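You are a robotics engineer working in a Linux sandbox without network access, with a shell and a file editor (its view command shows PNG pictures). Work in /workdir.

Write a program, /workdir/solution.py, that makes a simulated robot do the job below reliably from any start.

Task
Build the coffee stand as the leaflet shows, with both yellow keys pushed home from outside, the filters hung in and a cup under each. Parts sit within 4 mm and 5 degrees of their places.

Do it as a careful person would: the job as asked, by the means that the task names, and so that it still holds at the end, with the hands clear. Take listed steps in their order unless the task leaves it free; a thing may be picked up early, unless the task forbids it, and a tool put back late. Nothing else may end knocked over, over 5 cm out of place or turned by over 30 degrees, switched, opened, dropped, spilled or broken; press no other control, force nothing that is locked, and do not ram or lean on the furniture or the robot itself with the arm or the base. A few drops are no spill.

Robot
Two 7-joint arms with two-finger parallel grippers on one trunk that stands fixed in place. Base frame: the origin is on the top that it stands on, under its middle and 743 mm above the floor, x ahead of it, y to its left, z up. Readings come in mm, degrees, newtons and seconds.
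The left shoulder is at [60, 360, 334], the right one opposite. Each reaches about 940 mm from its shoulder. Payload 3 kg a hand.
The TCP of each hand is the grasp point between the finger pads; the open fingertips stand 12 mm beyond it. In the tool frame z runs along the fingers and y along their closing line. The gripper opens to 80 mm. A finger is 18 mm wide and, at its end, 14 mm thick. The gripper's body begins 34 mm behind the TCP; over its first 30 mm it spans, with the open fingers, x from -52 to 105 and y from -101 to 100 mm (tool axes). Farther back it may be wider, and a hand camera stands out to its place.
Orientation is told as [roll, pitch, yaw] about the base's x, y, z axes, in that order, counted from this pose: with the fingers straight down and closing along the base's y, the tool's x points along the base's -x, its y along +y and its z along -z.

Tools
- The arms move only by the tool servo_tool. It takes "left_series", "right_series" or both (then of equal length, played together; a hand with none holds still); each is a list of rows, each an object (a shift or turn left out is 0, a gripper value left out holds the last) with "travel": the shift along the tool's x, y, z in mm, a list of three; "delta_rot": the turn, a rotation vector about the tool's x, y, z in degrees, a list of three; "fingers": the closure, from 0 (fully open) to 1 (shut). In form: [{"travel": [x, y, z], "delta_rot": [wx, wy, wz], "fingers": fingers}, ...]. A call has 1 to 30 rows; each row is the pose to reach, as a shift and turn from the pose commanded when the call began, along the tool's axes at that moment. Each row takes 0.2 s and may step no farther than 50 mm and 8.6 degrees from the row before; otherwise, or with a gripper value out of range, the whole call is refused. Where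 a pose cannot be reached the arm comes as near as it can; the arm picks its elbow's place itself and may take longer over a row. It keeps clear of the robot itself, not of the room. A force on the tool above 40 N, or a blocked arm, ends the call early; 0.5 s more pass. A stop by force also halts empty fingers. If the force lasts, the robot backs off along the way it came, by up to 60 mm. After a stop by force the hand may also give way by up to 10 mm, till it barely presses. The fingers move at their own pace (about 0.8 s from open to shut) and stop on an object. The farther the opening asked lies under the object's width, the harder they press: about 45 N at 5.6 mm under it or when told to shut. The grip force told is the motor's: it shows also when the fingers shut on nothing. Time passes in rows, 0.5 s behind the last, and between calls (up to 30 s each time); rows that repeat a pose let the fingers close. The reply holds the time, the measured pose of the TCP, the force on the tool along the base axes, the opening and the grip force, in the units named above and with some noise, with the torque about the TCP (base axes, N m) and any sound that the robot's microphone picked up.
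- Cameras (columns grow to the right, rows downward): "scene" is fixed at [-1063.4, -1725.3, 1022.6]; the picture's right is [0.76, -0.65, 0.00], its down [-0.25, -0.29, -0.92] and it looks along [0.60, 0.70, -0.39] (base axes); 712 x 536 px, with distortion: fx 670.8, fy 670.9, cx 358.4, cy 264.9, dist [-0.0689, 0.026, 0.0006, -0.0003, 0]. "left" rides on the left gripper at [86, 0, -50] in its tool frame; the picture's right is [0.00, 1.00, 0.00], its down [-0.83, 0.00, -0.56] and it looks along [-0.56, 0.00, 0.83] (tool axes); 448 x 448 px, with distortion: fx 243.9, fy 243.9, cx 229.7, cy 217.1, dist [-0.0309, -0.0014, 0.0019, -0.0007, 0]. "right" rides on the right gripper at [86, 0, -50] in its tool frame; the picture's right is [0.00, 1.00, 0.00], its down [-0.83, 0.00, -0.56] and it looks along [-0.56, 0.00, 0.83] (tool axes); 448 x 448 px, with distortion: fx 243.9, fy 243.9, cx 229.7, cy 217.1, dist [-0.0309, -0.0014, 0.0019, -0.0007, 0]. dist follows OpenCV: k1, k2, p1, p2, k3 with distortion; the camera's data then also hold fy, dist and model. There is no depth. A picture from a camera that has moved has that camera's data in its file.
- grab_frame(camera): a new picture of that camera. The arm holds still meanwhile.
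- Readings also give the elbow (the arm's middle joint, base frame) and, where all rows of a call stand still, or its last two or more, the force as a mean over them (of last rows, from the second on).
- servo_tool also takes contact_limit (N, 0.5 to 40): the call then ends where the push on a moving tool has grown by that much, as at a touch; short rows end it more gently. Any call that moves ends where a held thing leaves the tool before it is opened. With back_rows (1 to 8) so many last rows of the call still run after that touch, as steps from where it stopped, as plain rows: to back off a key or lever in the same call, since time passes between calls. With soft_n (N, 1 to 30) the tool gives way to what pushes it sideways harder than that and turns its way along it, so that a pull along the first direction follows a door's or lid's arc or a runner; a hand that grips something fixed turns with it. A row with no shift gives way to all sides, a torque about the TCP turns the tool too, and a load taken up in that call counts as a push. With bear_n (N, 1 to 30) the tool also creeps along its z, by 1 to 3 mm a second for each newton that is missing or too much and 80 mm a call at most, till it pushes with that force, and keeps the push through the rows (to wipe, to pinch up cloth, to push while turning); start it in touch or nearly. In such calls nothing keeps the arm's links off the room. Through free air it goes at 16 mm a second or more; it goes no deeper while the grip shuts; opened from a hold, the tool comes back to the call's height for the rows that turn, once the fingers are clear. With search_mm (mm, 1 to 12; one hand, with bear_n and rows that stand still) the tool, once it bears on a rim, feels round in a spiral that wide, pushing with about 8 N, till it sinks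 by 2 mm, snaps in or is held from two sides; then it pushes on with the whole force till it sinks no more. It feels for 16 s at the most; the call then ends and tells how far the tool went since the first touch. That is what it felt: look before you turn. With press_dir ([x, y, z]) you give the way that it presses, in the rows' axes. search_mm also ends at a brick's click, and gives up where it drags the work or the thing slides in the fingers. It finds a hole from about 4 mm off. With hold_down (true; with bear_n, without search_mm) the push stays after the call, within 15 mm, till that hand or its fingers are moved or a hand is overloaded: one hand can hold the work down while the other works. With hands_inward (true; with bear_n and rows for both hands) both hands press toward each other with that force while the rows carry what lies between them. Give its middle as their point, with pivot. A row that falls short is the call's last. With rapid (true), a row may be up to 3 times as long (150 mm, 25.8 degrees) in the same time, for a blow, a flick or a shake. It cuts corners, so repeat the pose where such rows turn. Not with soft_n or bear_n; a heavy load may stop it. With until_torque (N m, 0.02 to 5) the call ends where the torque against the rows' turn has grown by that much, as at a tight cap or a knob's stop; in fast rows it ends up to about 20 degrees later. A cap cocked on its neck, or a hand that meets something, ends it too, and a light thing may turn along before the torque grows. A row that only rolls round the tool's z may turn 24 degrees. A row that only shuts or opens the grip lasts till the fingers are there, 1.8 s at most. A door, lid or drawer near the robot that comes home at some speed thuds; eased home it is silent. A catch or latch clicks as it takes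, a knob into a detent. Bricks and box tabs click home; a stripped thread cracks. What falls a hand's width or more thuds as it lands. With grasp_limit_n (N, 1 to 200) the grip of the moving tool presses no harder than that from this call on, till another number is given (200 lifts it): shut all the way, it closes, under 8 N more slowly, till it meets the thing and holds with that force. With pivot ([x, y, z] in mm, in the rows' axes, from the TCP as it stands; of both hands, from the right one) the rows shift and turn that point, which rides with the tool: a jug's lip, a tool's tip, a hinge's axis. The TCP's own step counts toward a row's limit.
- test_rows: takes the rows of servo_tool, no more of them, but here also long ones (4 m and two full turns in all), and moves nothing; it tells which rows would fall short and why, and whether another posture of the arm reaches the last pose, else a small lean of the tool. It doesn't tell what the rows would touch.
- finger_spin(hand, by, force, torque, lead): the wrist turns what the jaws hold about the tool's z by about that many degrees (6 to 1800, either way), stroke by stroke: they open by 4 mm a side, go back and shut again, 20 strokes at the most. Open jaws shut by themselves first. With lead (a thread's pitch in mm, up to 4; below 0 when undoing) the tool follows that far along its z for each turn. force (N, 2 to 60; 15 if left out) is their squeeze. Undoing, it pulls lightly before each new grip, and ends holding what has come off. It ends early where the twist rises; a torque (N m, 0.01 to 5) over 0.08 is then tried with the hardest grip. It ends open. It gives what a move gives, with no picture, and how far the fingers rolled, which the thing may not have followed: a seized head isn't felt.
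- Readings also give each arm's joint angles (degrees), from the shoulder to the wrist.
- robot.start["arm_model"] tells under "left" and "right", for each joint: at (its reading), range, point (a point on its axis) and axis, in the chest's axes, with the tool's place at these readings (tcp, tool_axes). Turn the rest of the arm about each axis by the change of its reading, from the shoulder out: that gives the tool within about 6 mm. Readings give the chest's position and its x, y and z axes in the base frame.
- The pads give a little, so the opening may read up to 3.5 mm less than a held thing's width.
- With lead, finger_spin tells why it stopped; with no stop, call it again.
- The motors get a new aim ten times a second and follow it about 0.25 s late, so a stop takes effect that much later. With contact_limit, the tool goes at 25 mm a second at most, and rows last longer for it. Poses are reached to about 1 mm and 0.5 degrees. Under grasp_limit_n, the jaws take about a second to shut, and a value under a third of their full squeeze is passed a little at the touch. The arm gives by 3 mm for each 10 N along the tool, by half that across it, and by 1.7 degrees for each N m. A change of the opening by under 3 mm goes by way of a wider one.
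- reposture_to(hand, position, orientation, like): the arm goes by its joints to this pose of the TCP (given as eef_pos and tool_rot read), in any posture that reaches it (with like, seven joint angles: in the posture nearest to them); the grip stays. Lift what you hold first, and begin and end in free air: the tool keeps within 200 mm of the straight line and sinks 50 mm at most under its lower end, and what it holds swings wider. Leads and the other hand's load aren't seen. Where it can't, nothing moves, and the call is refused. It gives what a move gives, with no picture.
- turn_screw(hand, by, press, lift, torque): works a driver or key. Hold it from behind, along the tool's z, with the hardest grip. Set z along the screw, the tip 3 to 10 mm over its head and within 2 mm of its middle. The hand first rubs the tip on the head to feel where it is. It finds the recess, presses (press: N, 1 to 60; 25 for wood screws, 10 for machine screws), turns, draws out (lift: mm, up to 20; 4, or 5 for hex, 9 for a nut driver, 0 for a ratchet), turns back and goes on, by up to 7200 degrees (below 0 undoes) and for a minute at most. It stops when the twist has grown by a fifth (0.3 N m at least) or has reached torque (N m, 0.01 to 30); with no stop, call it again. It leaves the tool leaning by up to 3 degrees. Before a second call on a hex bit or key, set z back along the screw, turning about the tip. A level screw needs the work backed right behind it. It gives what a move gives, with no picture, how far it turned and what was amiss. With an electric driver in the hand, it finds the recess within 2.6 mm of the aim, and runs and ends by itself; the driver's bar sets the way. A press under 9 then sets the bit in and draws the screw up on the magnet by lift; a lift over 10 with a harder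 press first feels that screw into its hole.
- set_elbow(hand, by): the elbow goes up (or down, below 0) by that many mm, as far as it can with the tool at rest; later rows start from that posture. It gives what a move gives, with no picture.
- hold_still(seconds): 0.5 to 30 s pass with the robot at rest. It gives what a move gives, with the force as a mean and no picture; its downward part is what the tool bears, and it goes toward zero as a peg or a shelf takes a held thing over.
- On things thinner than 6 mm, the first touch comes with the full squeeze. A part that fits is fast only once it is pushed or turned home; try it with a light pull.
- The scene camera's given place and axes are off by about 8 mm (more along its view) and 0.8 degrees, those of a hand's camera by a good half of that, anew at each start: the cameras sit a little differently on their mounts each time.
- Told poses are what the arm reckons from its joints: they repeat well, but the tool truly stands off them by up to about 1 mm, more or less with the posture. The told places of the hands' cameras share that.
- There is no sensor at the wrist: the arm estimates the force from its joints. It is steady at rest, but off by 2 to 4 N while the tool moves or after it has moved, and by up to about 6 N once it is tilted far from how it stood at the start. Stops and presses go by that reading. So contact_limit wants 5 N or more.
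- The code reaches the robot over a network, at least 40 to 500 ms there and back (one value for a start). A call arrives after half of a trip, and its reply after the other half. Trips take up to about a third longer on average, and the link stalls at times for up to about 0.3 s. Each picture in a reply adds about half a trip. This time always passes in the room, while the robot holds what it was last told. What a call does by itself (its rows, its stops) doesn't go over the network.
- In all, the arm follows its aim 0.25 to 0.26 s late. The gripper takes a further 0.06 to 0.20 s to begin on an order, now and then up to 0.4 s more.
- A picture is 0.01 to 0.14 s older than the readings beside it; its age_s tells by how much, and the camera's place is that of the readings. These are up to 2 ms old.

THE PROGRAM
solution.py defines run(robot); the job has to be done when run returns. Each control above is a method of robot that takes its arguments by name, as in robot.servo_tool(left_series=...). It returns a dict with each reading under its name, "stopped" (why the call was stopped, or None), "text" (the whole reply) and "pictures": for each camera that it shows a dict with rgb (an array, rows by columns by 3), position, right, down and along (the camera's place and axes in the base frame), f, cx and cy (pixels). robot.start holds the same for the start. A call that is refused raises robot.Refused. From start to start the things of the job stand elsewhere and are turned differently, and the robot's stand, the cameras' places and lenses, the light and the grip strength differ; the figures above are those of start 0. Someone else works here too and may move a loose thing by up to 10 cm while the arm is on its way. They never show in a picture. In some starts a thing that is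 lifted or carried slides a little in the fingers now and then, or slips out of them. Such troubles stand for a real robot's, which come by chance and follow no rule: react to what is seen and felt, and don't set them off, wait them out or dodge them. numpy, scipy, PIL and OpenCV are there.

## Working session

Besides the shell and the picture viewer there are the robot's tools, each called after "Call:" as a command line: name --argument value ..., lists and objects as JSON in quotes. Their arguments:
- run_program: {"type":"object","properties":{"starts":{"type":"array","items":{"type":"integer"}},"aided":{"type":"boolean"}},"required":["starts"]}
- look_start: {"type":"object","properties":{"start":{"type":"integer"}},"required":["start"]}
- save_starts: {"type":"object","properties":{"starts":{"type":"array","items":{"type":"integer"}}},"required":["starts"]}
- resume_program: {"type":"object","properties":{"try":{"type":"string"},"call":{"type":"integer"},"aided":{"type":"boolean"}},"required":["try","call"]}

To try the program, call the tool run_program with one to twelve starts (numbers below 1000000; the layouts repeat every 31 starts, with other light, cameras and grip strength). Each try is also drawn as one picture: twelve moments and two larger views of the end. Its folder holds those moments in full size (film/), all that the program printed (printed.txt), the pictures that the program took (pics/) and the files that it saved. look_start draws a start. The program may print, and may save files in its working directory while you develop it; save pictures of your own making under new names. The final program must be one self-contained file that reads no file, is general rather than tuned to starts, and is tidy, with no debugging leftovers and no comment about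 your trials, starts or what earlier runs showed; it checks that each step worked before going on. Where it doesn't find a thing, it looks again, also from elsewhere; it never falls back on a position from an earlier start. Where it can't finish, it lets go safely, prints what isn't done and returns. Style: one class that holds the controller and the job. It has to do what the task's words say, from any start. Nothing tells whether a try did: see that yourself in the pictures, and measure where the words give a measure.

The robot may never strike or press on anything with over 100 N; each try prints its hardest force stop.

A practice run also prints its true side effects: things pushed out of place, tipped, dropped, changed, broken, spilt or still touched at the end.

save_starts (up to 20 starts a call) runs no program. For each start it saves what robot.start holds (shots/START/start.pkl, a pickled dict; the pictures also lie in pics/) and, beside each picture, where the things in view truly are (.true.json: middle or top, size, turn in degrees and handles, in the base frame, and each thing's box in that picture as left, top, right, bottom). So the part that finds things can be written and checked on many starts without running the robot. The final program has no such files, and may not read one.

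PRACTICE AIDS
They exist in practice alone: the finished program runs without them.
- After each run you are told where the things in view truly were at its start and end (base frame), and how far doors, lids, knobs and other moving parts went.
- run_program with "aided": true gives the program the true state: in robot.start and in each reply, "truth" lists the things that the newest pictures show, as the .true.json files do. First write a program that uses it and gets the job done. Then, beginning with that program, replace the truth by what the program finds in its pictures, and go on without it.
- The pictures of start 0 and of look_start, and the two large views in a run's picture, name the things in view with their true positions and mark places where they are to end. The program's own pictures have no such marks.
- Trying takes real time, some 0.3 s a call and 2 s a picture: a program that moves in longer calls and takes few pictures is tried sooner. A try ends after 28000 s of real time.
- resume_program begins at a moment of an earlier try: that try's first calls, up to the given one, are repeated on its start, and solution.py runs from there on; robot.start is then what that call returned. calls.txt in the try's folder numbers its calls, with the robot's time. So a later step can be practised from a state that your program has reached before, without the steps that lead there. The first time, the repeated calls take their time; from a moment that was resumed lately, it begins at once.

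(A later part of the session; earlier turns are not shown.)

```bash
cd /workdir; cat src/40_find.py
```

```text
    # ------------------------------------------------------------------ finding the things

    @staticmethod
    def tint(view):
        """Each pixel's redness, blueness and brightness, as logarithms."""
        logs = np.log(cv2.GaussianBlur(view.rgb.astype(np.float32), (0, 0), 1) + 4)
        return np.dstack([logs[..., 0] - logs[..., 1], logs[..., 2] - logs[..., 1], logs[..., 1]])

    def learn_table(self, hand, views):
        """Notes how the table looks to a camera, which tells the camera's colour cast."""
        top = lattice(np.arange(130, 560, 10), np.arange(-650, 400, 10), [0])
        spots = [self.project(view, top) for view in views]
        self.table_tint[hand] = np.median(np.vstack(
            [self.sample(self.tint(v), s[self.in_picture(v, s)]) for v, s in zip(views, spots)]), axis=0)

    def colour(self, view, name):
        """How much each pixel has the named colour, from 0 to 1."""
        if view.colours is None:
            red, blue, light = np.moveaxis(self.tint(view) - self.table_tint[view.hand], 2, 0)
            glare = ramp(view.rgb[..., :2].min(2).astype(np.float32), 215, 245)
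            yellow = ramp(-blue + 0.25 * glare, 0.35, 0.5) * ramp(red + 0.15 * glare, -0.1, -0.02)
            wood = ramp(red + 0.6 * blue, 0.06, 0.16)
            view.colours = dict(
                wood=wood, paint=ramp(red, 0.36, 0.54), yellow=yellow * ramp(light, -0.6, -0.3) * (1 - wood),
                tan=ramp(red - blue, 0.14, 0.26) * (1 - wood) * (1 - yellow),
                white=ramp(blue - red, 0.06, 0.14) * ramp(light, -0.8, -0.4) * ramp(red, -0.3, -0.2),
                green=ramp(-red, 0.18, 0.3) * ramp(-blue, -0.15, -0.05),
                plain=ramp(-np.hypot(red, blue), -0.18, -0.12))
        return view.colours[name]

    def colour_at(self, name, points, views, steepness=4):
        """That colour's share at points of the room, over the views, and how well they are seen."""
        total, weight = np.zeros(len(points)), np.zeros(len(points))
        for view in views:
            spots = self.project(view, points)
            seen = np.flatnonzero(self.in_picture(view, spots))
            steep = unit(self.camera(view)[:3, 3] - points[seen])[:, 2] ** steepness + 0.02
            total[seen] += steep * self.sample(self.colour(view, name), spots[seen])
            weight[seen] += steep
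        return total / np.maximum(weight, 1e-6), weight

    def flat_guesses(self, kind, views, area, level=0.0):
        """Poses in an area at which a level thing's outline best matches its colour from above."""
        looks, body, cell = LOOKS[kind], SHAPES[kind], 3.0
        middle = (body.low + body.high) / 2 * [1, 1, 0]
        radius = int(np.linalg.norm(body.high[:2] - middle[:2]) / cell) + 7
        xs, ys = (np.arange(low - radius * cell, high + radius * cell, cell) for low, high in area)
        share, _ = self.colour_at(looks.colour, lattice(xs, ys, [level + looks.top]), views)
        chart = share.reshape(len(xs), len(ys)).astype(np.float32)
        if looks.colour == 'white':     # the robot is white too
            chart[xs < 135] = 0
        steps = np.arange(-radius, radius + 1) * cell
        depth = shape_distance(body, lattice(steps, steps, [looks.top - 1 - looks.rest]) + middle)
        inside, outside = (depth < 0) & (depth > -looks.band), (depth > 3) & (depth < 3 + looks.band)
        pattern = (inside / inside.sum() - outside / outside.sum()).reshape(len(steps), -1).astype(np.float32)
        scores = np.array([cv2.matchTemplate(chart, cv2.warpAffine(
            pattern, cv2.getRotationMatrix2D((radius, radius), float(yaw), 1), pattern.shape), cv2.TM_CCORR)
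            for yaw in looks.yaws])
        best, apart = scores.max(0), max(10, int(min(body.high[:2] - middle[:2]) / cell))
        for _ in range(12):
            i, j = np.unravel_index(np.argmax(best), best.shape)
            if best[i, j] < 0.12:
                break
            yield (shift(xs[i + radius], ys[j + radius], level + looks.rest)
                   @ turn('z', looks.yaws[np.argmax(scores[:, i, j])]) @ pose(-middle))
            best[max(i - apart, 0):i + apart + 1, max(j - apart, 0):j + apart + 1] = 0

    def spots(self, name, views, area):
        """Places over an area at which several views show a small patch of the named colour."""
        patches, rays = [], []
        for view in views:
            mask = (self.colour(view, name) > 0.5).astype(np.uint8)
            _, labels, stats, centres = cv2.connectedComponentsWithStats(mask)
            small = (stats[:, 4] >= 12) & (stats[:, 4] < 5000) & self.in_picture(view, np.nan_to_num(centres))
            for i in np.flatnonzero(small):
                left, top, width, height, size = stats[i]
                small[i] = mask[max(top - 12, 0):top + height + 12, max(left - 12, 0):left + width + 12].sum() < 2 * size
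            patch = small[labels].astype(np.float32)
            patches.append(0.6 * cv2.GaussianBlur(patch, (0, 0), 1.5) + 0.8 * cv2.GaussianBlur(patch, (0, 0), 5))
            if small.any():
                rays += [(self.camera(view)[:3, 3], ray) for ray in self.rays(view, centres[small]) if ray[2] < -0.3]
        if not rays:
            return []
        heights = np.arange(2, 250, 2.0)
        points = np.vstack([eye + np.outer((heights - eye[2]) / ray[2], ray) for eye, ray in rays])
        support, doubt = np.zeros(len(points)), np.zeros(len(points))
        for view, patch in zip(views, patches):
            pixels = self.project(view, points)
            seen, value = self.in_picture(view, pixels), self.sample(patch, pixels)
            support, doubt = support + seen * value, doubt + seen * (1 - value)
        within = np.all([(points[:, i] > low) & (points[:, i] < high) for i, (low, high) in enumerate(area)], axis=0)
        score = np.where(within & (support > 1.25), support - 0.25 * doubt, -np.inf).reshape(len(rays), -1)
        eyes, ways = np.array(rays).transpose(1, 0, 2)
        across = np.eye(3) - ways[:, :, None] * ways[:, None]
        places = []
        while len(places) < 7 and score.max() > -1:
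            ray, step = np.unravel_index(np.argmax(score), score.shape)
            place = points[ray * len(heights) + step]
            for reach in (12, 6, 4, 4):
                misses = (across @ (eyes - place)[..., None])[..., 0]
                weight = 1 / (1 + (np.linalg.norm(misses, axis=1) / reach) ** 4)
                place = place + np.linalg.solve(np.tensordot(weight, across, 1) + 0.01 * np.eye(3), weight @ misses)
            score[ray], score[np.linalg.norm(misses, axis=1) < 14] = -np.inf, -np.inf
            if all(np.linalg.norm(place - other) > 15 for other in places):
                places.append(place)
        return places

    def colour_rating(self, name, poses, inside, outside, views):
        """How well each pose puts some points on a colour and others off it."""
        poses = np.array(poses)
        points = np.r_[inside, outside] @ poses[:, :3, :3].transpose(0, 2, 1) + poses[:, None, :3, 3]
        share = self.colour_at(name, points.reshape(-1, 3), views, 0)[0].reshape(len(poses), -1)
        return share[:, :len(inside)].mean(1) - share[:, len(inside):].mean(1)

    def edge_rating(self, kind, poses, views):
        """How well each pose puts a shape's edges near edges in the views."""
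        ratings = np.zeros(len(poses))
        for view, (i, placed) in itertools.product(views, enumerate(poses)):
            seen_at = inverse(self.camera(view)) @ placed
            points, directions = (each[::8] for each in outline(SHAPES[kind], inverse(seen_at)[:3, 3]))
            local = carry(seen_at, points)
            seen = self.in_picture(view, self.pixels(view, local))
            if seen.any():
                error, strength, _ = self.match_edges(view, local[seen], directions[seen] @ seen_at[:3, :3].T, 3)
                ratings[i] += (strength * np.exp(-(error / 2) ** 2) - 0.25).sum()
        return ratings

    def clue(self, kind, view):
        """Two pictures: where a view shows a kind's colour, and which of its pixels can tell."""
        telling = self.in_picture(view, lattice(*map(np.arange, view.rgb.shape[:2]))[:, ::-1]).reshape(view.rgb.shape[:2])
        telling = telling.astype(np.uint8)
        for thing in (t for t in self.things if t.kind in ALIKE[kind]):
            local = carry(inverse(self.camera(view)), points_of(thing))
            if (local[:, 2] > 20).any():
                hull = cv2.convexHull(self.pixels(view, local[local[:, 2] > 20]).round().astype(np.int32))
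                cv2.fillConvexPoly(telling, hull, 0)
        colour = self.colour(view, LOOKS[kind].mark)
        return cv2.GaussianBlur(np.dstack([colour * telling, telling]).astype(np.float32), (0, 0), 1.5)

    def stray_guesses(self, kind, views, area):
        """Yields, place by place, the likely poses of a thing that may have fallen anyhow."""
        body, clues, chance = SHAPES[kind], [self.clue(kind, view) for view in views], np.random.default_rng(0)
        size, middle = np.linalg.norm(body.high - body.low), (body.low + body.high) / 2
        inside, outside = colour_probes(kind)

        def share(points, chosen):
            total = sum(self.sample(clues[i], self.project(views[i], points.reshape(-1, 3))) for i in chosen)
            return (total[:, 0] / (total[:, 1] + 0.7)).reshape(points.shape[:-1])

        def rate(poses, chosen):
            points = self.spread(poses @ pose(-middle), np.r_[inside, outside])[..., :3]
            shares = share(points, chosen)
            return (shares[:, :len(inside)].mean(1) - shares[:, len(inside):].mean(1)
                    - 0.3 * ramp(points[:, :len(inside), 2].min(1), -1, -15))

        def varied(poses, spread, lean):
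            steps = chance.normal(0, 1, (len(poses), 6)) * spread * np.r_[1, 1, 1, np.array([lean, lean, 1]) * 3 / size]
            poses = poses.copy()
            poses[:, :3, 3] += steps[:, :3]
            poses[:, :3, :3] = Rotation.from_rotvec(steps[:, 3:]).as_matrix() @ poses[:, :3, :3]
            return poses

        cells = lattice(*[np.arange(low, high, 8) for low, high in area], np.r_[6:110:8, 206:250:8])
        support = share(cells, range(len(views))) - 0.15 * ramp(cells[:, 2], 30, 200)
        cells, support = cells[support > 0.3], support[support > 0.3]
        fellows = distance_to([t for t in self.things if t.kind in (*ALIKE[kind], 'trunk')], cells, 9)
        borne = (fellows > 8) & ((cells[:, 2] < 60) | (distance_to(self.found(), cells, size) < size / 3))
        cells, support = cells[borne], support[borne]
        for _ in range(4):
            if not len(cells):
                return
            place = cells[np.argmax(support)]
            around = np.linalg.norm(cells - place, axis=1) < size / 2
            near = self.best_views(place, views)
            chosen, lean = [i for i, view in enumerate(views) if any(view is v for v in near)], float(size > 200)
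            seeds = chance.choice(cells[around], 3000, p=support[around] ** 4 / (support[around] ** 4).sum())
            cells, support = cells[~around], support[~around]
            spins = Rotation.from_rotvec(np.outer(chance.uniform(0, 7, 3000), UP)).as_matrix()
            spins = spins @ chance.choice([way.pose[:3, :3] for way in LYING[kind]], 3000)
            spins[:int(1500 * lean)] = Rotation.random(3000, chance).as_matrix()[:int(1500 * lean)]
            poses = np.tile(np.eye(4), (3000, 1, 1))
            poses[:, :3, :3], poses[:, :3, 3] = spins, seeds + (spins @ (middle - chance.choice(inside, 3000))[..., None])[..., 0]
            poses = poses[np.argsort(-rate(poses, chosen))[:80]]
            for spread in (10, 7, 5, 3, 2, 1):
                brood = np.concatenate([poses[None], varied(np.tile(poses, (20, 1, 1)), spread * size ** 0.5 / 10, lean).reshape(20, -1, 4, 4)])
                ratings = rate(brood.reshape(-1, 4, 4), chosen).reshape(21, -1)
                poses, ratings = brood[ratings.argmax(0), np.arange(len(poses))], ratings.max(0)
            poses = [p @ pose(-middle) for p in poses[ratings > max(0.75 * ratings.max(), 0.1)]]
            yield near, self.best_guesses(kind, poses, near, 6)

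    def best_guesses(self, kind, poses, views, count):
        """Those of the poses whose edges fit the views best, and that differ from each other."""
        guesses = []
        for i in np.argsort(-self.edge_rating(kind, poses, views)):
            if len(guesses) < count and all(np.any(np.greater(gap(poses[i], other), (20, 15))) for other in guesses):
                guesses.append(poses[i])
        return guesses

    def filter_guesses(self, place, views):
        """Poses of a filter whose grip is at a green spot."""
        inside, outside = lattice(np.arange(-21, 22, 7), [-4.5, 4.5], [-4.5, 4.5]), lattice([-33, 33], [0], [0])
        poses = [pose(place) @ turn('yz', rise, yaw) for rise in range(-80, 81, 16) for yaw in range(0, 180, 12)]
        chance = np.random.default_rng(0)
        for spread in (6, 4, 2, 1, 0):
            ratings = self.colour_rating('green', poses, inside, outside, views)
            grip = poses[np.argmax(ratings)]
            poses = [grip] + [grip @ twist(step) for step in chance.normal(0, spread, (150, 6)) * [1.5, .6, .6, 0, .04, .04]]
        if ratings.max() < 0.3:
            return []
        poses = [grip @ turn('xz', roll, end) @ shift(-np.mean(GRIP_X), 0, -GRIP_Z)
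                 for end in (0, 180) for roll in range(0, 360, 10)]
        poses = [p for p in poses if carry(p, np.r_[ring(0, 40, 3), [(0, 0, -85)]])[:, 2].min() > -18
                 and (p[2, 2] > -0.5 or p[2, 3] < 60)]
        return self.best_guesses('filter', poses, views, 3)

    def best_views(self, point, views, count=5):
        """The views that show a point from nearest and steepest."""
        seeing = [v for v in views if self.in_picture(v, self.project(v, point[None]))[0]]
        offsets = [self.camera(v)[:3, 3] - point for v in seeing]
        return [seeing[i] for i in np.argsort([o @ o / max(o[2], 1) for o in offsets])[:count]]

    def guesses(self, kind, views, area):
        """Yields, for each place where such a thing may lie as usual, the views of it and its likely poses."""
        if kind == 'filter':
            for place in self.spots('green', views, area):
                near = self.best_views(place, views)
                yield near, self.filter_guesses(place, near)
        for guess in self.flat_guesses(kind, views, area) if LOOKS[kind].top else ():
            near, poses = self.best_views(self.middle(part(kind, guess)), views), [guess]
            if kind == 'upright':
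                poses.append(guess @ shift(228) @ turn('z', 180))
            elif kind == 'leaflet':
                poses.append(guess @ shift(200) @ turn('z', 180))
            elif kind == 'cup':
                cup = part(kind, guess)
                self.snap(cup, near, FLAT * (np.arange(6) < 3), 8)
                poses = self.handle_guesses(cup, near)
            yield near, poses

    def handle_ratings(self, cup, views):
        """How well the views show a cup's handle at each turn of the cup, two degrees apart."""
        turns = cup.pose @ np.array([turn('z', yaw) for yaw in range(0, 360, 2)])
        ratings, others = np.zeros(len(turns)), [part('bowl', cup.pose)] + self.besides(cup)
        for view in views:
            camera = self.camera(view)
            edges = np.array([outline(SHAPES['handle'], carry(inverse(placed), camera[:3, 3])) for placed in turns])[:, :, ::4]
            directions = (edges[:, 1] @ turns[:, :3, :3].transpose(0, 2, 1)).reshape(-1, 3)
            points = (edges[:, 0] @ turns[:, :3, :3].transpose(0, 2, 1) + cup.pose[:3, 3]).reshape(-1, 3)
            seen = self.in_sight(view, points, others) & (np.abs((unit(points - camera[:3, 3]) * directions).sum(1)) < 0.93)
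            if seen.any():
                local = carry(inverse(camera), points[seen])
                error, strength, _ = self.match_edges(view, local, directions[seen] @ camera[:3, :3], 2)
                shown = strength * np.exp(-(error / np.maximum(1, 220 / local[:, 2])) ** 2) - 0.3
                ratings += np.bincount(np.flatnonzero(seen) // edges.shape[2], shown, len(turns))
        return ratings

    def handle_guesses(self, cup, views):
        """The two likeliest poses of a cup whose body is known."""
        ratings, yaws = self.handle_ratings(cup, views), np.arange(0, 360, 2)
        first = yaws[np.argmax(ratings)]
        second = yaws[np.argmax(np.where(np.cos(np.radians(yaws - first)) < 0.96, ratings, -np.inf))]
        return [cup.pose @ turn('z', yaw) for yaw in (first, second)]

    def twins(self, thing, views):
        """Other poses in which a fallen thing would fill nearly the same room."""
        if thing.kind == 'cup':
            flipped = part('cup', thing.pose @ shift(z=58) @ turn('x', 180))
            return self.handle_guesses(thing, views) + self.handle_guesses(flipped, views)
        return [thing.pose @ shift(210) @ turn('z', 180)] if thing.kind == 'upright' else []

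    @staticmethod
    def middle(thing):
        body = SHAPES[thing.kind]
        return carry(thing.pose, (body.low + body.high) / 2)

    def overlaps(self, thing, others, share=0.2):
        """Whether a thing would stand inside one of the others, or is one of them seen again."""
        edges = carry(thing.pose, SHAPES[thing.kind].points[::6])
        edges += 2 * unit(self.middle(thing) - edges) - [0, 0, 1]
        return ((distance_to(others, edges, 5) < -0.5).mean() > share or edges[:, 2].min() < -15
                or any(np.linalg.norm(self.middle(t) - self.middle(thing)) < 18
                       for t in others if t.kind == thing.kind))

    def flattened(self, thing):
        """The nearest pose in which a thing lies flat on the table or on another thing."""
        way = max(LYING[thing.kind], key=lambda way: way.pose[2, :3] @ thing.pose[2, :3])
        spin = Rotation.align_vectors(UP, thing.pose[:3, :3] @ way.pose[2, :3])[0].as_matrix()
        placed = pose(self.middle(thing), spin) @ pose(-self.middle(thing)) @ thing.pose
        under = np.r_[self.middle(thing)[None], (points_of(thing)[::9] + self.middle(thing)) / 2] * [1, 1, 0]
        levels = [level for level in LEVELS
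                  if not level or distance_to(self.besides(thing), under + (level - 1) * UP, 1).min() < 0]
        placed[2, 3] = min(way.pose[2, 3] + np.array(levels), key=lambda z: abs(z - placed[2, 3]))
        return placed

    def locate(self, thing, views, spread=8):
        """Fits a thing to the views. One that can fall is taken to lie flat unless it clearly leans."""
        if thing.kind not in ALIKE:
            return self.refit(thing, views, LOOKS[thing.kind].freedom, spread)
        if thing.kind in ('upright', 'board') and thing.pose[2, 2] < 0:     # both its faces are alike
            thing.pose = thing.pose @ shift(z=14 * (thing.kind == 'board')) @ turn('x', 180)
        flat, leaning = part(thing.kind, self.flattened(thing)), part(thing.kind, thing.pose)
        known, self.things = self.things, self.besides(thing)
        self.refit(flat, views, FLAT, spread)
        if flat.match < 0.7:
            self.refit(leaning, views, FREE, spread)
            again = part(thing.kind, self.flattened(leaning))
            self.refit(again, views, FLAT, spread / 2)
            flat = max(flat, again, key=merit)
        leans = np.any(np.greater(gap(leaning.pose, self.flattened(leaning)), (5, 4))) and points_of(leaning)[:, 2].min() > -5
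        best = leaning if leans and leaning.match > flat.match + 0.12 and merit(leaning) > merit(flat) else flat
        self.things, thing.pose, thing.match, thing.seen = known, best.pose, best.match, best.seen

    def credible(self, thing, views):
        """Whether a fitted thing matches the views, has its colour, and rests on something."""
        if thing.kind not in ALIKE or thing.match < LOOKS[thing.kind].least:
            return thing.match >= LOOKS[thing.kind].least
        points = points_of(thing)
        air = min(points[:, 2].min(), distance_to(self.besides(thing), points, 9).min())
        return air < 7 and self.off_top(points).min() < 120 and self.has_colour(thing, views)

    def has_colour(self, thing, views):
        points = carry(thing.pose, colour_probes(thing.kind)[0])
        return self.colour_at(LOOKS[thing.kind].mark, points, views, 0)[0].mean() > 0.2

    def detect(self, kind, views, wanted, area=TABLE, fallen=False):
        """Up to so many things of a kind that the views show and that aren't known yet, best first."""
        found, guesses = [], itertools.islice(self.guesses(kind, views, area), 4 if fallen else None)
        if kind in ALIKE and (fallen or kind == 'key'):
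            guesses = itertools.chain(guesses, self.stray_guesses(kind, views, area))
        for near, poses in guesses:
            tries = [part(kind, p) for p in poses]
            tries = [t for t in tries if not self.overlaps(t, self.things + [f for f in found if plain(f)], 0.5)]
            for thing in tries:
                self.locate(thing, near)
            best = max(tries, key=merit, default=None)
            for twin in self.twins(best, near) if fallen and best and best.match > 0.25 else ():
                tries.append(part(kind, twin))
                self.locate(tries[-1], near)
            if self.chatty: print('   ', kind, [(self.middle(t).round(), t.pose[2, :3].round(1), round(heading(t.pose)), round(float(t.match), 2), int(t.seen)) for t in tries])  #DEV
            tries = [t for t in tries if self.credible(t, near) and not self.overlaps(t, self.things)]
            ranked, found = sorted(found + sorted(tries, key=merit)[-1:], key=lambda t: -(merit(t) if fallen else t.match)), []
            for thing in ranked:
                found += [] if self.overlaps(thing, found) else [thing]
            if sum(map(plain, found)) >= wanted:
                break
        return found[:wanted]

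    def found(self):
        return [thing for thing in self.things if thing.kind in LOOKS]

    def missing(self, kind):
        return LOOKS[kind].count - sum(thing.kind == kind for thing in self.things)

    def calibrate(self, views):
        """Fits the cameras' mounts to the largest things, and then exactly to the finger pads."""
        own = {hand: [view for view in views if view.hand == hand] for hand in HANDS}
        for hand in HANDS:
            self.find_pads(hand, own[hand], 14)
            self.learn_table(hand, own[hand])
        for kind in ('base', 'board', 'rack', 'upright'):
            self.things += self.detect(kind, views, self.missing(kind))
        self.fit(self.found(), views, reaches=(8, 6, 6, 4, 4, 3, 3, 2, 2), calibrate=True)
        for hand in HANDS:
            self.find_pads(hand, own[hand], 2)
        self.fit(self.found(), views, reaches=(3, 2, 2, 2), calibrate=True, pads=True)
        self.things = [thing for thing in self.things if thing.kind != 'upright']
```

```bash
cd /workdir; cat src/50_arm.py src/70_move.py src/90_job.py
```

```text
    # ------------------------------------------------------------- the arms' reach and room

    def arm_model(self, hand):
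        model = self.state['arm_model'][hand]
        chest = pose(self.state['chest position'], np.transpose(self.state['chest axes']))
        axes = unit(np.array(model['axis']) @ chest[:3, :3].T)
        tool = chest @ pose(model['tcp'], Rotation.from_matrix(np.transpose(model['tool_axes'])).as_matrix())
        limits = np.radians(model['range']).T
        limits[1, 3] -= np.radians(2)       # folded farther, the arm is too near to itself
        return Record(at=np.radians(model['at']), limits=limits, tool=tool, axes=axes,
                      points=carry(chest, model['point']), cross=np.cross(np.eye(3), axes[:, None]), dead_ends=[])

    def joints(self, hand):
        return np.radians(self.state[hand + '_joint angles'])

    def forward(self, hand, angles):
        """For each row of joint angles: the tool's pose, and each joint's place and axis."""
        arm, angles = self.arms[hand], np.atleast_2d(angles)
        spin, origin, points, axes = np.tile(np.eye(3), (len(angles), 1, 1)), 0, [], []
        for change, point, axis, cross in zip((angles - arm.at).T[..., None, None], arm.points, arm.axes, arm.cross):
            points.append(spin @ point + origin)
            axes.append(spin @ axis)
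            spin = spin @ (np.eye(3) + np.sin(change) * cross + (1 - np.cos(change)) * (cross @ cross))
            origin = points[-1] - spin @ point
        tools = np.tile(np.eye(4), (len(angles), 1, 1))
        tools[:, :3, :3], tools[:, :3, 3] = spin @ arm.tool[:3, :3], spin @ arm.tool[:3, 3] + origin
        return tools, np.stack(points, 1), np.stack(axes, 1)

    def solve(self, hand, targets, angles, pull=0.15, rounds=45):
        """Joint angles for the targets, sought from the given ones, and which targets they reach."""
        low, high = self.arms[hand].limits + np.radians([[4], [-4]])
        for remaining in range(rounds, 0, -1):
            tools, points, axes = self.forward(hand, angles)
            spin = Rotation.from_matrix(targets[:, :3, :3] @ tools[:, :3, :3].transpose(0, 2, 1)).as_rotvec()
            error = np.c_[(targets - tools)[:, :3, 3] / 300, spin][..., None]
            columns = np.concatenate([np.cross(axes, tools[:, None, :3, 3] - points) / 300, axes], 2)
            rows = columns.transpose(0, 2, 1)
            away = np.maximum(low + 0.4 - angles, 0) - np.maximum(angles - high + 0.4, 0)
            drift = (pull * (remaining > 6) * ((REST - angles) * EASE + 4 * away))[..., None]
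            step = (drift + columns @ np.linalg.solve(rows @ columns + 1e-3 * np.eye(6), error - rows @ drift))[..., 0]
            angles = np.clip(angles + step / np.maximum(np.abs(step).max(1, keepdims=True) / 0.4, 1), low, high)
        return angles, np.linalg.norm(error, axis=(1, 2)) < 0.002

    def strain(self, hand, angles):
        """How awkward postures are: far from rest, near the joints' ends, stretched out, or not reached before."""
        low, high = self.arms[hand].limits
        room = np.minimum(angles - low, high - angles)
        return ((EASE * (angles - REST) ** 2).sum(-1) / 4 + 2 * (ramp(room, 0.4, 0) ** 2).sum(-1)
                + 3 * ramp(angles[..., 3], 0.95, 0.45)
                + sum(6 * ramp(np.abs(angles - end)[..., :6].max(-1), 0.7, 0.35) for end in self.arms[hand].dead_ends))

    def postures(self, hand, targets, before=None):
        """For each target a few ways to reach it, the easiest first, and how awkward each is.

        Where the postures that come `before` are given, turning the wrist over from them counts as awkward.
        """
        targets, shoulder = np.array(targets), self.arms[hand].points[0]
        angles = np.tile(POSTURE_SEEDS, (len(targets), 1, 1))
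        x, y, _ = (targets[:, :3, 3] - 150 * targets[:, :3, 2] - shoulder).T
        angles[..., 0] += self.arms[hand].axes[0, 2] * np.arctan2(y, x)[:, None]
        tried = np.hypot(x, y)[:, None] < np.where(POSTURE_SEEDS[:, 3] > REST[3], 340, 960)
        costs = np.full(tried.shape, np.inf)
        if tried.any():
            angles[tried], reached = self.solve(hand, targets[tried.nonzero()[0]], angles[tried])
            costs[tried] = np.where(reached, self.strain(hand, angles[tried]), np.inf)
        if before is not None:
            costs += 4 * (np.abs(angles[..., 4] - np.array(before)[:, None, 4]) > 2.2)
        order = np.argsort(costs, axis=1)
        return np.take_along_axis(angles, order[..., None], 1), np.take_along_axis(costs, order, 1)

    def arm_balls(self, hand, angles):
        """For each posture: the tool's pose, and balls (x, y, z, radius) that cover the arm."""
        tools, points, axes = self.forward(hand, angles)
        shoulder, upper, elbow, wrist = (points[:, i] for i in (1, 2, 3, 4))
        lower = elbow + (wrist - elbow) - axes[:, 4] * ((wrist - elbow) * axes[:, 4]).sum(1, keepdims=True)
        balls = [(shoulder + s * 60 * axes[:, 1], 68) for s in SIDES]
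        balls += [(shoulder + t * (upper - shoulder), 64) for t in (0.3, 0.5, 0.7, 0.9)]
        balls += [(elbow + s * 50 * axes[:, 3], 66) for s in SIDES]
        balls += [(lower + t * (wrist - lower), 60) for t in (0.1, 0.3, 0.45)]
        inward = axes[:, 5] * (-1 if hand == 'left' else 1)     # the forearm passes on this side of the wrist
        balls += [(lower + t * (wrist - lower) + 75 * inward, 42) for t in (0.55, 0.7, 0.85)]
        balls += [(wrist + d * inward, 57) for d in (-20, 30, 78)]
        return tools, np.stack([np.c_[centre, np.full(len(centre), radius)] for centre, radius in balls], 1)

    def whole_arm(self, hand, angles):
        """Balls that cover an arm with its hand in one posture."""
        tools, balls = self.arm_balls(hand, angles)
        cover = np.array([(0, -65, -65, 60), (0, 0, -65, 60), (0, 65, -65, 60), (90, 0, -70, 35), (0, 0, -10, 55),
                          (-25, 25, -140, 65), (0, 0, -200, 55), (0, 0, -255, 50)])
        return np.r_[balls[0], np.c_[carry(tools[0], cover[:, :3]), cover[:, 3]]]

    @staticmethod
    def room(balls, things, reach=40, floor=0):
        """For each row of balls, the least gap between them and the things or the table."""
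        points, radii = balls[..., :3].reshape(-1, 3), balls[..., 3].ravel()
        gaps = np.minimum(distance_to(things, points, radii + reach), points[:, 2] - floor) - radii
        return gaps.reshape(len(balls), -1).min(1)

    @staticmethod
    def spread(poses, balls):
        """The balls of a body, once for each of its poses."""
        poses = np.array(poses)
        points = balls[:, :3] @ poses[:, :3, :3].transpose(0, 2, 1) + poses[:, None, :3, 3]
        radii = balls[:, 3] if balls.shape[1] > 3 else np.zeros(len(balls))
        return np.concatenate([points, np.broadcast_to(radii[:, None], (*points.shape[:2], 1))], 2)

    def arm_room(self, hand, angles, things, other=None):
        """For each posture, the least gap between the arm and the things, the robot or the table."""
        tools, balls = self.arm_balls(hand, angles)
        partner = HANDS[hand == 'left']
        other = self.whole_arm(partner, self.joints(partner) if other is None else other)
        outer = np.concatenate([balls[:, 8:], self.spread(tools, hand_balls(80)[::12])], 1)

        def gaps(first, second):
            apart = np.linalg.norm(first[:, :, None, :3] - second[:, None, :, :3], axis=3)
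            return (apart - first[:, :, None, 3] - second[:, None, :, 3]).min((1, 2))
        return np.min([self.room(balls[:, 6:], things), gaps(np.concatenate([balls, outer], 1), other[None]) - 40,
                       gaps(outer[:, 6:], balls[:, :5]) - 5, self.room(outer, self.all('trunk'), 60, -100) - 22], axis=0)

    def path_room(self, hand, start, end, opening):
        """The room along a turn of the joints, evenly, from one posture to another."""
        angles = np.linspace(start, end, int(np.abs(end - start).max() / 0.035) + 2)
        tools, held = self.forward(hand, angles)[0], self.held[hand]
        things = self.besides(held)
        rooms = [self.arm_room(hand, angles, things), self.room(self.spread(tools, hand_balls(opening)), things)]
        if held:
            load = self.spread(tools @ held.in_hand, load_points(held.kind))
            upper = self.arm_balls(hand, angles)[1][:, :8]
            apart = np.linalg.norm(load[:, ::7, None, :3] - upper[:, None, :, :3], axis=3) - upper[:, None, :, 3]
            rooms += [self.room(load, things), apart.min((1, 2))]
        return np.min(rooms, axis=0), tools[:, :3, 3]

    def route(self, hand, start, goal, opening, margin, roundabout=False):
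        """Postures that lead from one to another with a margin of room, or None."""
        ends = [self.path_room(hand, q, q, opening) for q in (start, goal)]
        low, high = self.arms[hand].limits + [[0.12], [-0.12]]

        def clear(first, second):
            rooms, places = self.path_room(hand, first, second, opening)
            needs = [room[0] - 2 + 0.12 * np.linalg.norm(places - place[0], axis=1) for room, place in ends]
            return (rooms >= np.minimum(np.min(needs, axis=0), margin)).all() and places[:, 2].max() < 750

        def sprout(angles, attempt):
            if attempt < 8 or self.chance.random() < 0.4:
                offset = (0, 0, (70, 140, 220, 320)[attempt // 2]) if attempt < 8 else self.chance.normal((0, 0, 90), 80)
                target = moved(self.forward(hand, angles)[0][0], offset)
                return self.solve(hand, target[None], angles[None], pull=0.05, rounds=12)[0][0]
            aloft = start + self.chance.random(7) * (goal - start) + self.chance.normal(0, 0.35, 7)
            aloft[[1, 3]] = self.chance.normal((-0.2, 1.7), 0.3)
            return angles + self.chance.uniform(0.2, 1) * (aloft - angles)

        def shortened(way):
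            farthest = next(i for i in range(len(way) - 1, 0, -1) if i == 1 or clear(way[0], way[i]))
            return [way[farthest]] + (shortened(way[farthest:]) if farthest < len(way) - 1 else [])

        if not roundabout and clear(start, goal):
            return [goal]
        trees = ([[start]], [[goal]])
        for attempt in range(8 * roundabout, 300):
            growing, facing = trees[attempt % 2], trees[1 - attempt % 2]
            branch = growing[0 if attempt < 8 else self.chance.integers(len(growing))]
            tip = np.clip(sprout(branch[-1], attempt), low, high)
            if clear(branch[-1], tip):
                growing.append(branch + [tip])
                for other in sorted(facing, key=lambda way: np.linalg.norm((way[-1] - tip)[:6]))[:3]:
                    if clear(tip, other[-1]):
                        way = (growing[-1] + other[::-1])[::1 if attempt % 2 == 0 else -1]
                        return way[1:] if roundabout else shortened(way)
        return None

    # ------------------------------------------------------------------- moving the arms

    def act(self, control, **arguments):
        """Calls a control and notes the readings; tells why the call was stopped, or None."""
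        self.state = getattr(self.robot, control)(**arguments)
        stopped = self.state['stopped'] or ('it leant on something' if 'leant on' in self.state['text'] else None)
        if stopped and 'left the tool' in stopped:
            self.state = self.robot.hold_still(seconds=1)
            self.ncall += 1  #DEV
        for hand, thing in self.held.items():
            if thing:
                thing.pose = self.tool(hand) @ thing.in_hand
                if self.opening(hand) < self.grip[hand] / 2:
                    self.lose(hand)
        return stopped

    def lose(self, hand):
        """Notes that the held thing has fallen, and that it may have hit others."""
        thing, self.held[hand] = self.held[hand], None
        thing.pose = moved(thing.pose, -max(points_of(thing)[:, 2].min(), 0) * UP)
        for other in self.found():
            other.sure &= bool(distance_to([other], points_of(thing)[::4], 60).min() > 50 or other.kind == 'leaflet')
        thing.match = 0.0
        self.set_fingers(hand, self.grip[hand])
        raise Setback(f'the {thing.kind} slipped out of the fingers')

    def opening(self, hand):
        return self.state[hand + '_opening']

    def force(self, hand):
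        return np.array(self.state[hand + '_contact_force'])

    def slide(self, hand, target, speed=120, **options):
        """Moves the tool straight to a pose; tells why it was stopped on the way, or None."""
        start = self.tool(hand)
        distance, angle = gap(start, target)
        count = int(min(max(5 * distance / speed, angle / 5), 29)) + 1
        steps = [inverse(start) @ blend(start, target, (i + 1) / count) for i in range(count)]
        rows = [dict(travel=step[:3, 3].tolist(),
                     delta_rot=Rotation.from_matrix(step[:3, :3]).as_rotvec(degrees=True).tolist()) for step in steps]
        return self.act('servo_tool', **{hand + '_series': rows}, **options)

    def feel(self, hand, target, limit=7):
        """Moves the tool slowly toward a pose till it touches something; tells how far short it stays."""
        self.slide(hand, target, 25, contact_limit=limit)
        return gap(self.tool(hand), target)[0]

    def glide(self, hand, target, speed=120):
        """Moves the tool straight to a pose through free air, and makes sure that it gets there."""
        stopped = self.slide(hand, target, speed)
        if stopped or np.any(np.greater(gap(self.tool(hand), target), (5, 3))):
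            raise Setback(f'the {hand} arm fell short of its aim')

    def set_fingers(self, hand, opening):
        """Opens or shuts the fingers; tells why they were stopped, or None."""
        if abs(opening - self.opening(hand)) <= 1:
            return None
        return self.act('servo_tool', **{hand + '_series': [dict(fingers=1 - opening / 80)]})

    def swing(self, hand, goal):
        """Turns the joints evenly to a posture, in pieces that keep close to that way; tells whether it got there."""
        start = self.joints(hand)
        for angles in np.linspace(start, goal, int(np.abs(goal - start).max() / 1.0) + 2)[1:]:
            tool = self.forward(hand, angles)[0][0]
            try:
                stopped = self.act('reposture_to', hand=hand, position=tool[:3, 3].tolist(),
                                   orientation=roll_pitch_yaw(tool @ DOWN), like=np.degrees(angles).tolist())
            except self.robot.Refused:
                return False
            if stopped and 'left the tool' not in stopped:
                self.rise(hand)
                return False
        return gap(self.tool(hand), tool)[0] < 15

    def rise(self, hand):
        """Draws the tool back or up a little, whichever leaves it more room."""
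        tools = [self.tool(hand) @ shift(z=-40), moved(self.tool(hand), 40 * UP)]
        self.feel(hand, tools[np.argmax(self.hand_room(tools, self.opening(hand), self.besides(self.held[hand])))], 15)

    def travel(self, hand, goal):
        """Brings an arm to a posture through free air; where it is stopped, it tries by another way."""
        if np.abs(self.joints(hand) - goal).max() < (0.1 if goal is PARKED else 0.02):
            return
        for attempt in range(4):
            way = next(filter(None, (self.route(hand, self.joints(hand), goal, self.opening(hand), margin, attempt > 0)
                                     for margin in (25, 14, 7))), None)
            if way and all(self.swing(hand, angles) for angles in way):
                return
            self.note('!! no way' if way is None else '!! stopped', hand, np.degrees(self.joints(hand)), np.degrees(goal))  #DEV
            if way is None and attempt:
                break
            if way is None:
                self.rise(hand)
        self.arms[hand].dead_ends += [] if goal is PARKED else [goal]
        raise Setback(f'no free way for the {hand} arm')

    def go(self, hand, goal, opening=None):
        """Brings an arm to a posture, after the other one has got out of its way."""
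        self.travel(HANDS[hand == 'left'], PARKED)
        if opening:
            self.set_fingers(hand, opening)
        self.travel(hand, goal)

    def look(self, hand):
        return self.make_view(hand, self.robot.grab_frame(camera=hand)['pictures'][hand])

    # ----------------------------------------------------------------------------- the job

    def base_move(self):
        """The next move toward having the base at its site, with room around it; None once that is so."""
        base = self.all('base')[0]
        if not self.sited:
            self.site, self.sited = self.choose_site(), True
        blockers = [] if self.site is None else self.swept(self.site)
        later = (t for t in self.found() if t.kind in STEPS[2:] and not t.seat and not t.shifts)
        for thing in itertools.chain(blockers, filter(self.hemmed_in, later)):
            if move := self.next_move(thing):
                return move
        if self.site is None:
            return None
        others = self.besides(base)
        pickups = self.pickups(base, GRASPS['base'](UP), others, list(filter(self.loose, others)), [(self.site - base.pose)[:3, 3]])
        for pickup in [] if blockers else (p for p in pickups if p.taking() is not None):
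            if not pickup.blockers:
                return Record(**vars(pickup), goal=spot(self.site, []))
            if move := self.next_move(pickup.blockers[0], (), [base]):
                return move
        raise Setback('the base cannot be brought within reach')

    def part_move(self, kind):
        """The next move toward having the parts of a kind in their places; None once they are."""
        todo = [t for t in self.all(kind) if not (t.seat and t.seat.final)]
        seats = self.built(STEPS[:1] + (kind,))
        strays = [t for t in self.found() if todo and self.loose(t) and points_of(t)[:, 2].max() > 28
                  and distance_to(seats, points_of(t), 3).min() < 2]
        for thing in (t for t in strays if t.kind != kind):
            if move := self.next_move(thing):
                return move
        first = [t for t in todo if t.seat or t in strays]
        moves = [self.next_move(t, self.free_seats(t)) for t in first or todo]
        if todo and not any(moves):
            for thing in todo:
                thing.sure = False
            raise Setback(f'no way to put a {kind} in its place')
        return min(filter(None, moves), key=lambda move: move.cost * (-1 if kind == 'upright' else 1), default=None)

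    def pinch_move(self):
        """The way to squeeze home a key that is in its tenon; None once both are home."""
        for key in (key for key in self.all('key') if not key.checked):
            pickups = self.pickups(key, pinches(), self.besides(key), [], [UP])
            if pickup := next((p for p in pickups if p.taking() is not None), None):
                return Record(**vars(pickup), goal=None)
        return None

    def rack_astray(self):
        return any(np.any(np.greater(gap(rack.pose, self.rack_home), (42, 22)))
                   for rack in self.all('rack') if self.rack_home is not None)

    def rack_move(self):
        """The next move toward having the rack back at its place; None once it is."""
        if not self.rack_astray():
            return None
        if move := self.next_move(self.all('rack')[0], self.homes()):
            return move
        raise Setback('no way to put the rack back')

    def step_move(self, kind):
        """The next move of one of the leaflet's steps; None once that step is done."""
        if self.missing(kind):
            self.take_stock()
        if self.missing(kind):
            raise Setback(f'a {kind} is nowhere to be seen')
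        if kind == 'base':
            return None if any(thing.seat for thing in self.things) else self.base_move()
        return self.part_move(kind) or (self.pinch_move() if kind == 'key' else None)

    def advance(self):
        """Does the next thing that is to be done; tells whether there was one."""
        if not self.found():
            self.take_stock()
        self.make_sure()
        if move := next(filter(None, map(self.step_move, STEPS)), None) or self.rack_move():
            self.perform(move)
        return bool(move) or not self.review()

    def review(self):
        """Looks over the finished stand; tells whether all its parts are seen in their seats."""
        views = list(itertools.islice(self.inspect(carry(self.stand(), (0, 0, 170)), 330), 4))
        self.reviews += 1
        for thing in (t for t in self.things if t.seat):
            thing.sure = self.sits(thing, views) or thing.seen < 40 or thing.kind not in ('key', 'filter')
            thing.pose = self.stand() @ thing.seat.place
        return all(thing.sure for thing in self.things) or self.reviews > 2

    def undone(self):
        """What is left of the job, in words."""
        done = [t.kind for t in self.found() if t.seat and t.seat.final and (t.checked or t.kind != 'key')]
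        left = [f'{LOOKS[kind].count - done.count(kind)} x {kind}' for kind in STEPS[1:] if done.count(kind) < LOOKS[kind].count]
        return left + ['the rack is not back in its place'] * self.rack_astray()

    def empty_hands(self):
        for hand in HANDS:
            if self.held[hand]:
                self.put_away(hand)

    def persist(self, step, patience):
        """Repeats a step till it tells that nothing is left to do, or too much has gone wrong."""
        for _ in range(5 * patience):
            self.checkpoint()  #DEV
            try:
                self.empty_hands()
                if not step():
                    return
            except Exception as setback:
                self.note('SETBACK', setback if type(setback) is Setback else __import__('traceback').format_exc())  #DEV
                patience -= 1
                if not patience:
                    return print('Giving up:', setback)

    def tidy(self):
        """Does the next thing toward leaving the place in order; tells whether there was one."""
        self.make_sure()
        if move := self.rack_move():
            self.perform(move)
        return bool(move)

    def withdraw(self):
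        for hand in HANDS:
            self.travel(hand, PARKED)

    def build(self):
        """Does the job, or as much of it as can be done, and leaves both hands empty and clear."""
        self.persist(self.advance, 25)
        self.persist(self.tidy, 4)
        self.persist(self.withdraw, 3)
        print('Not done: ' + ', '.join(self.undone()) if self.undone() else 'The coffee stand is built.')


def run(robot):
    CoffeeStand(robot).build()
```

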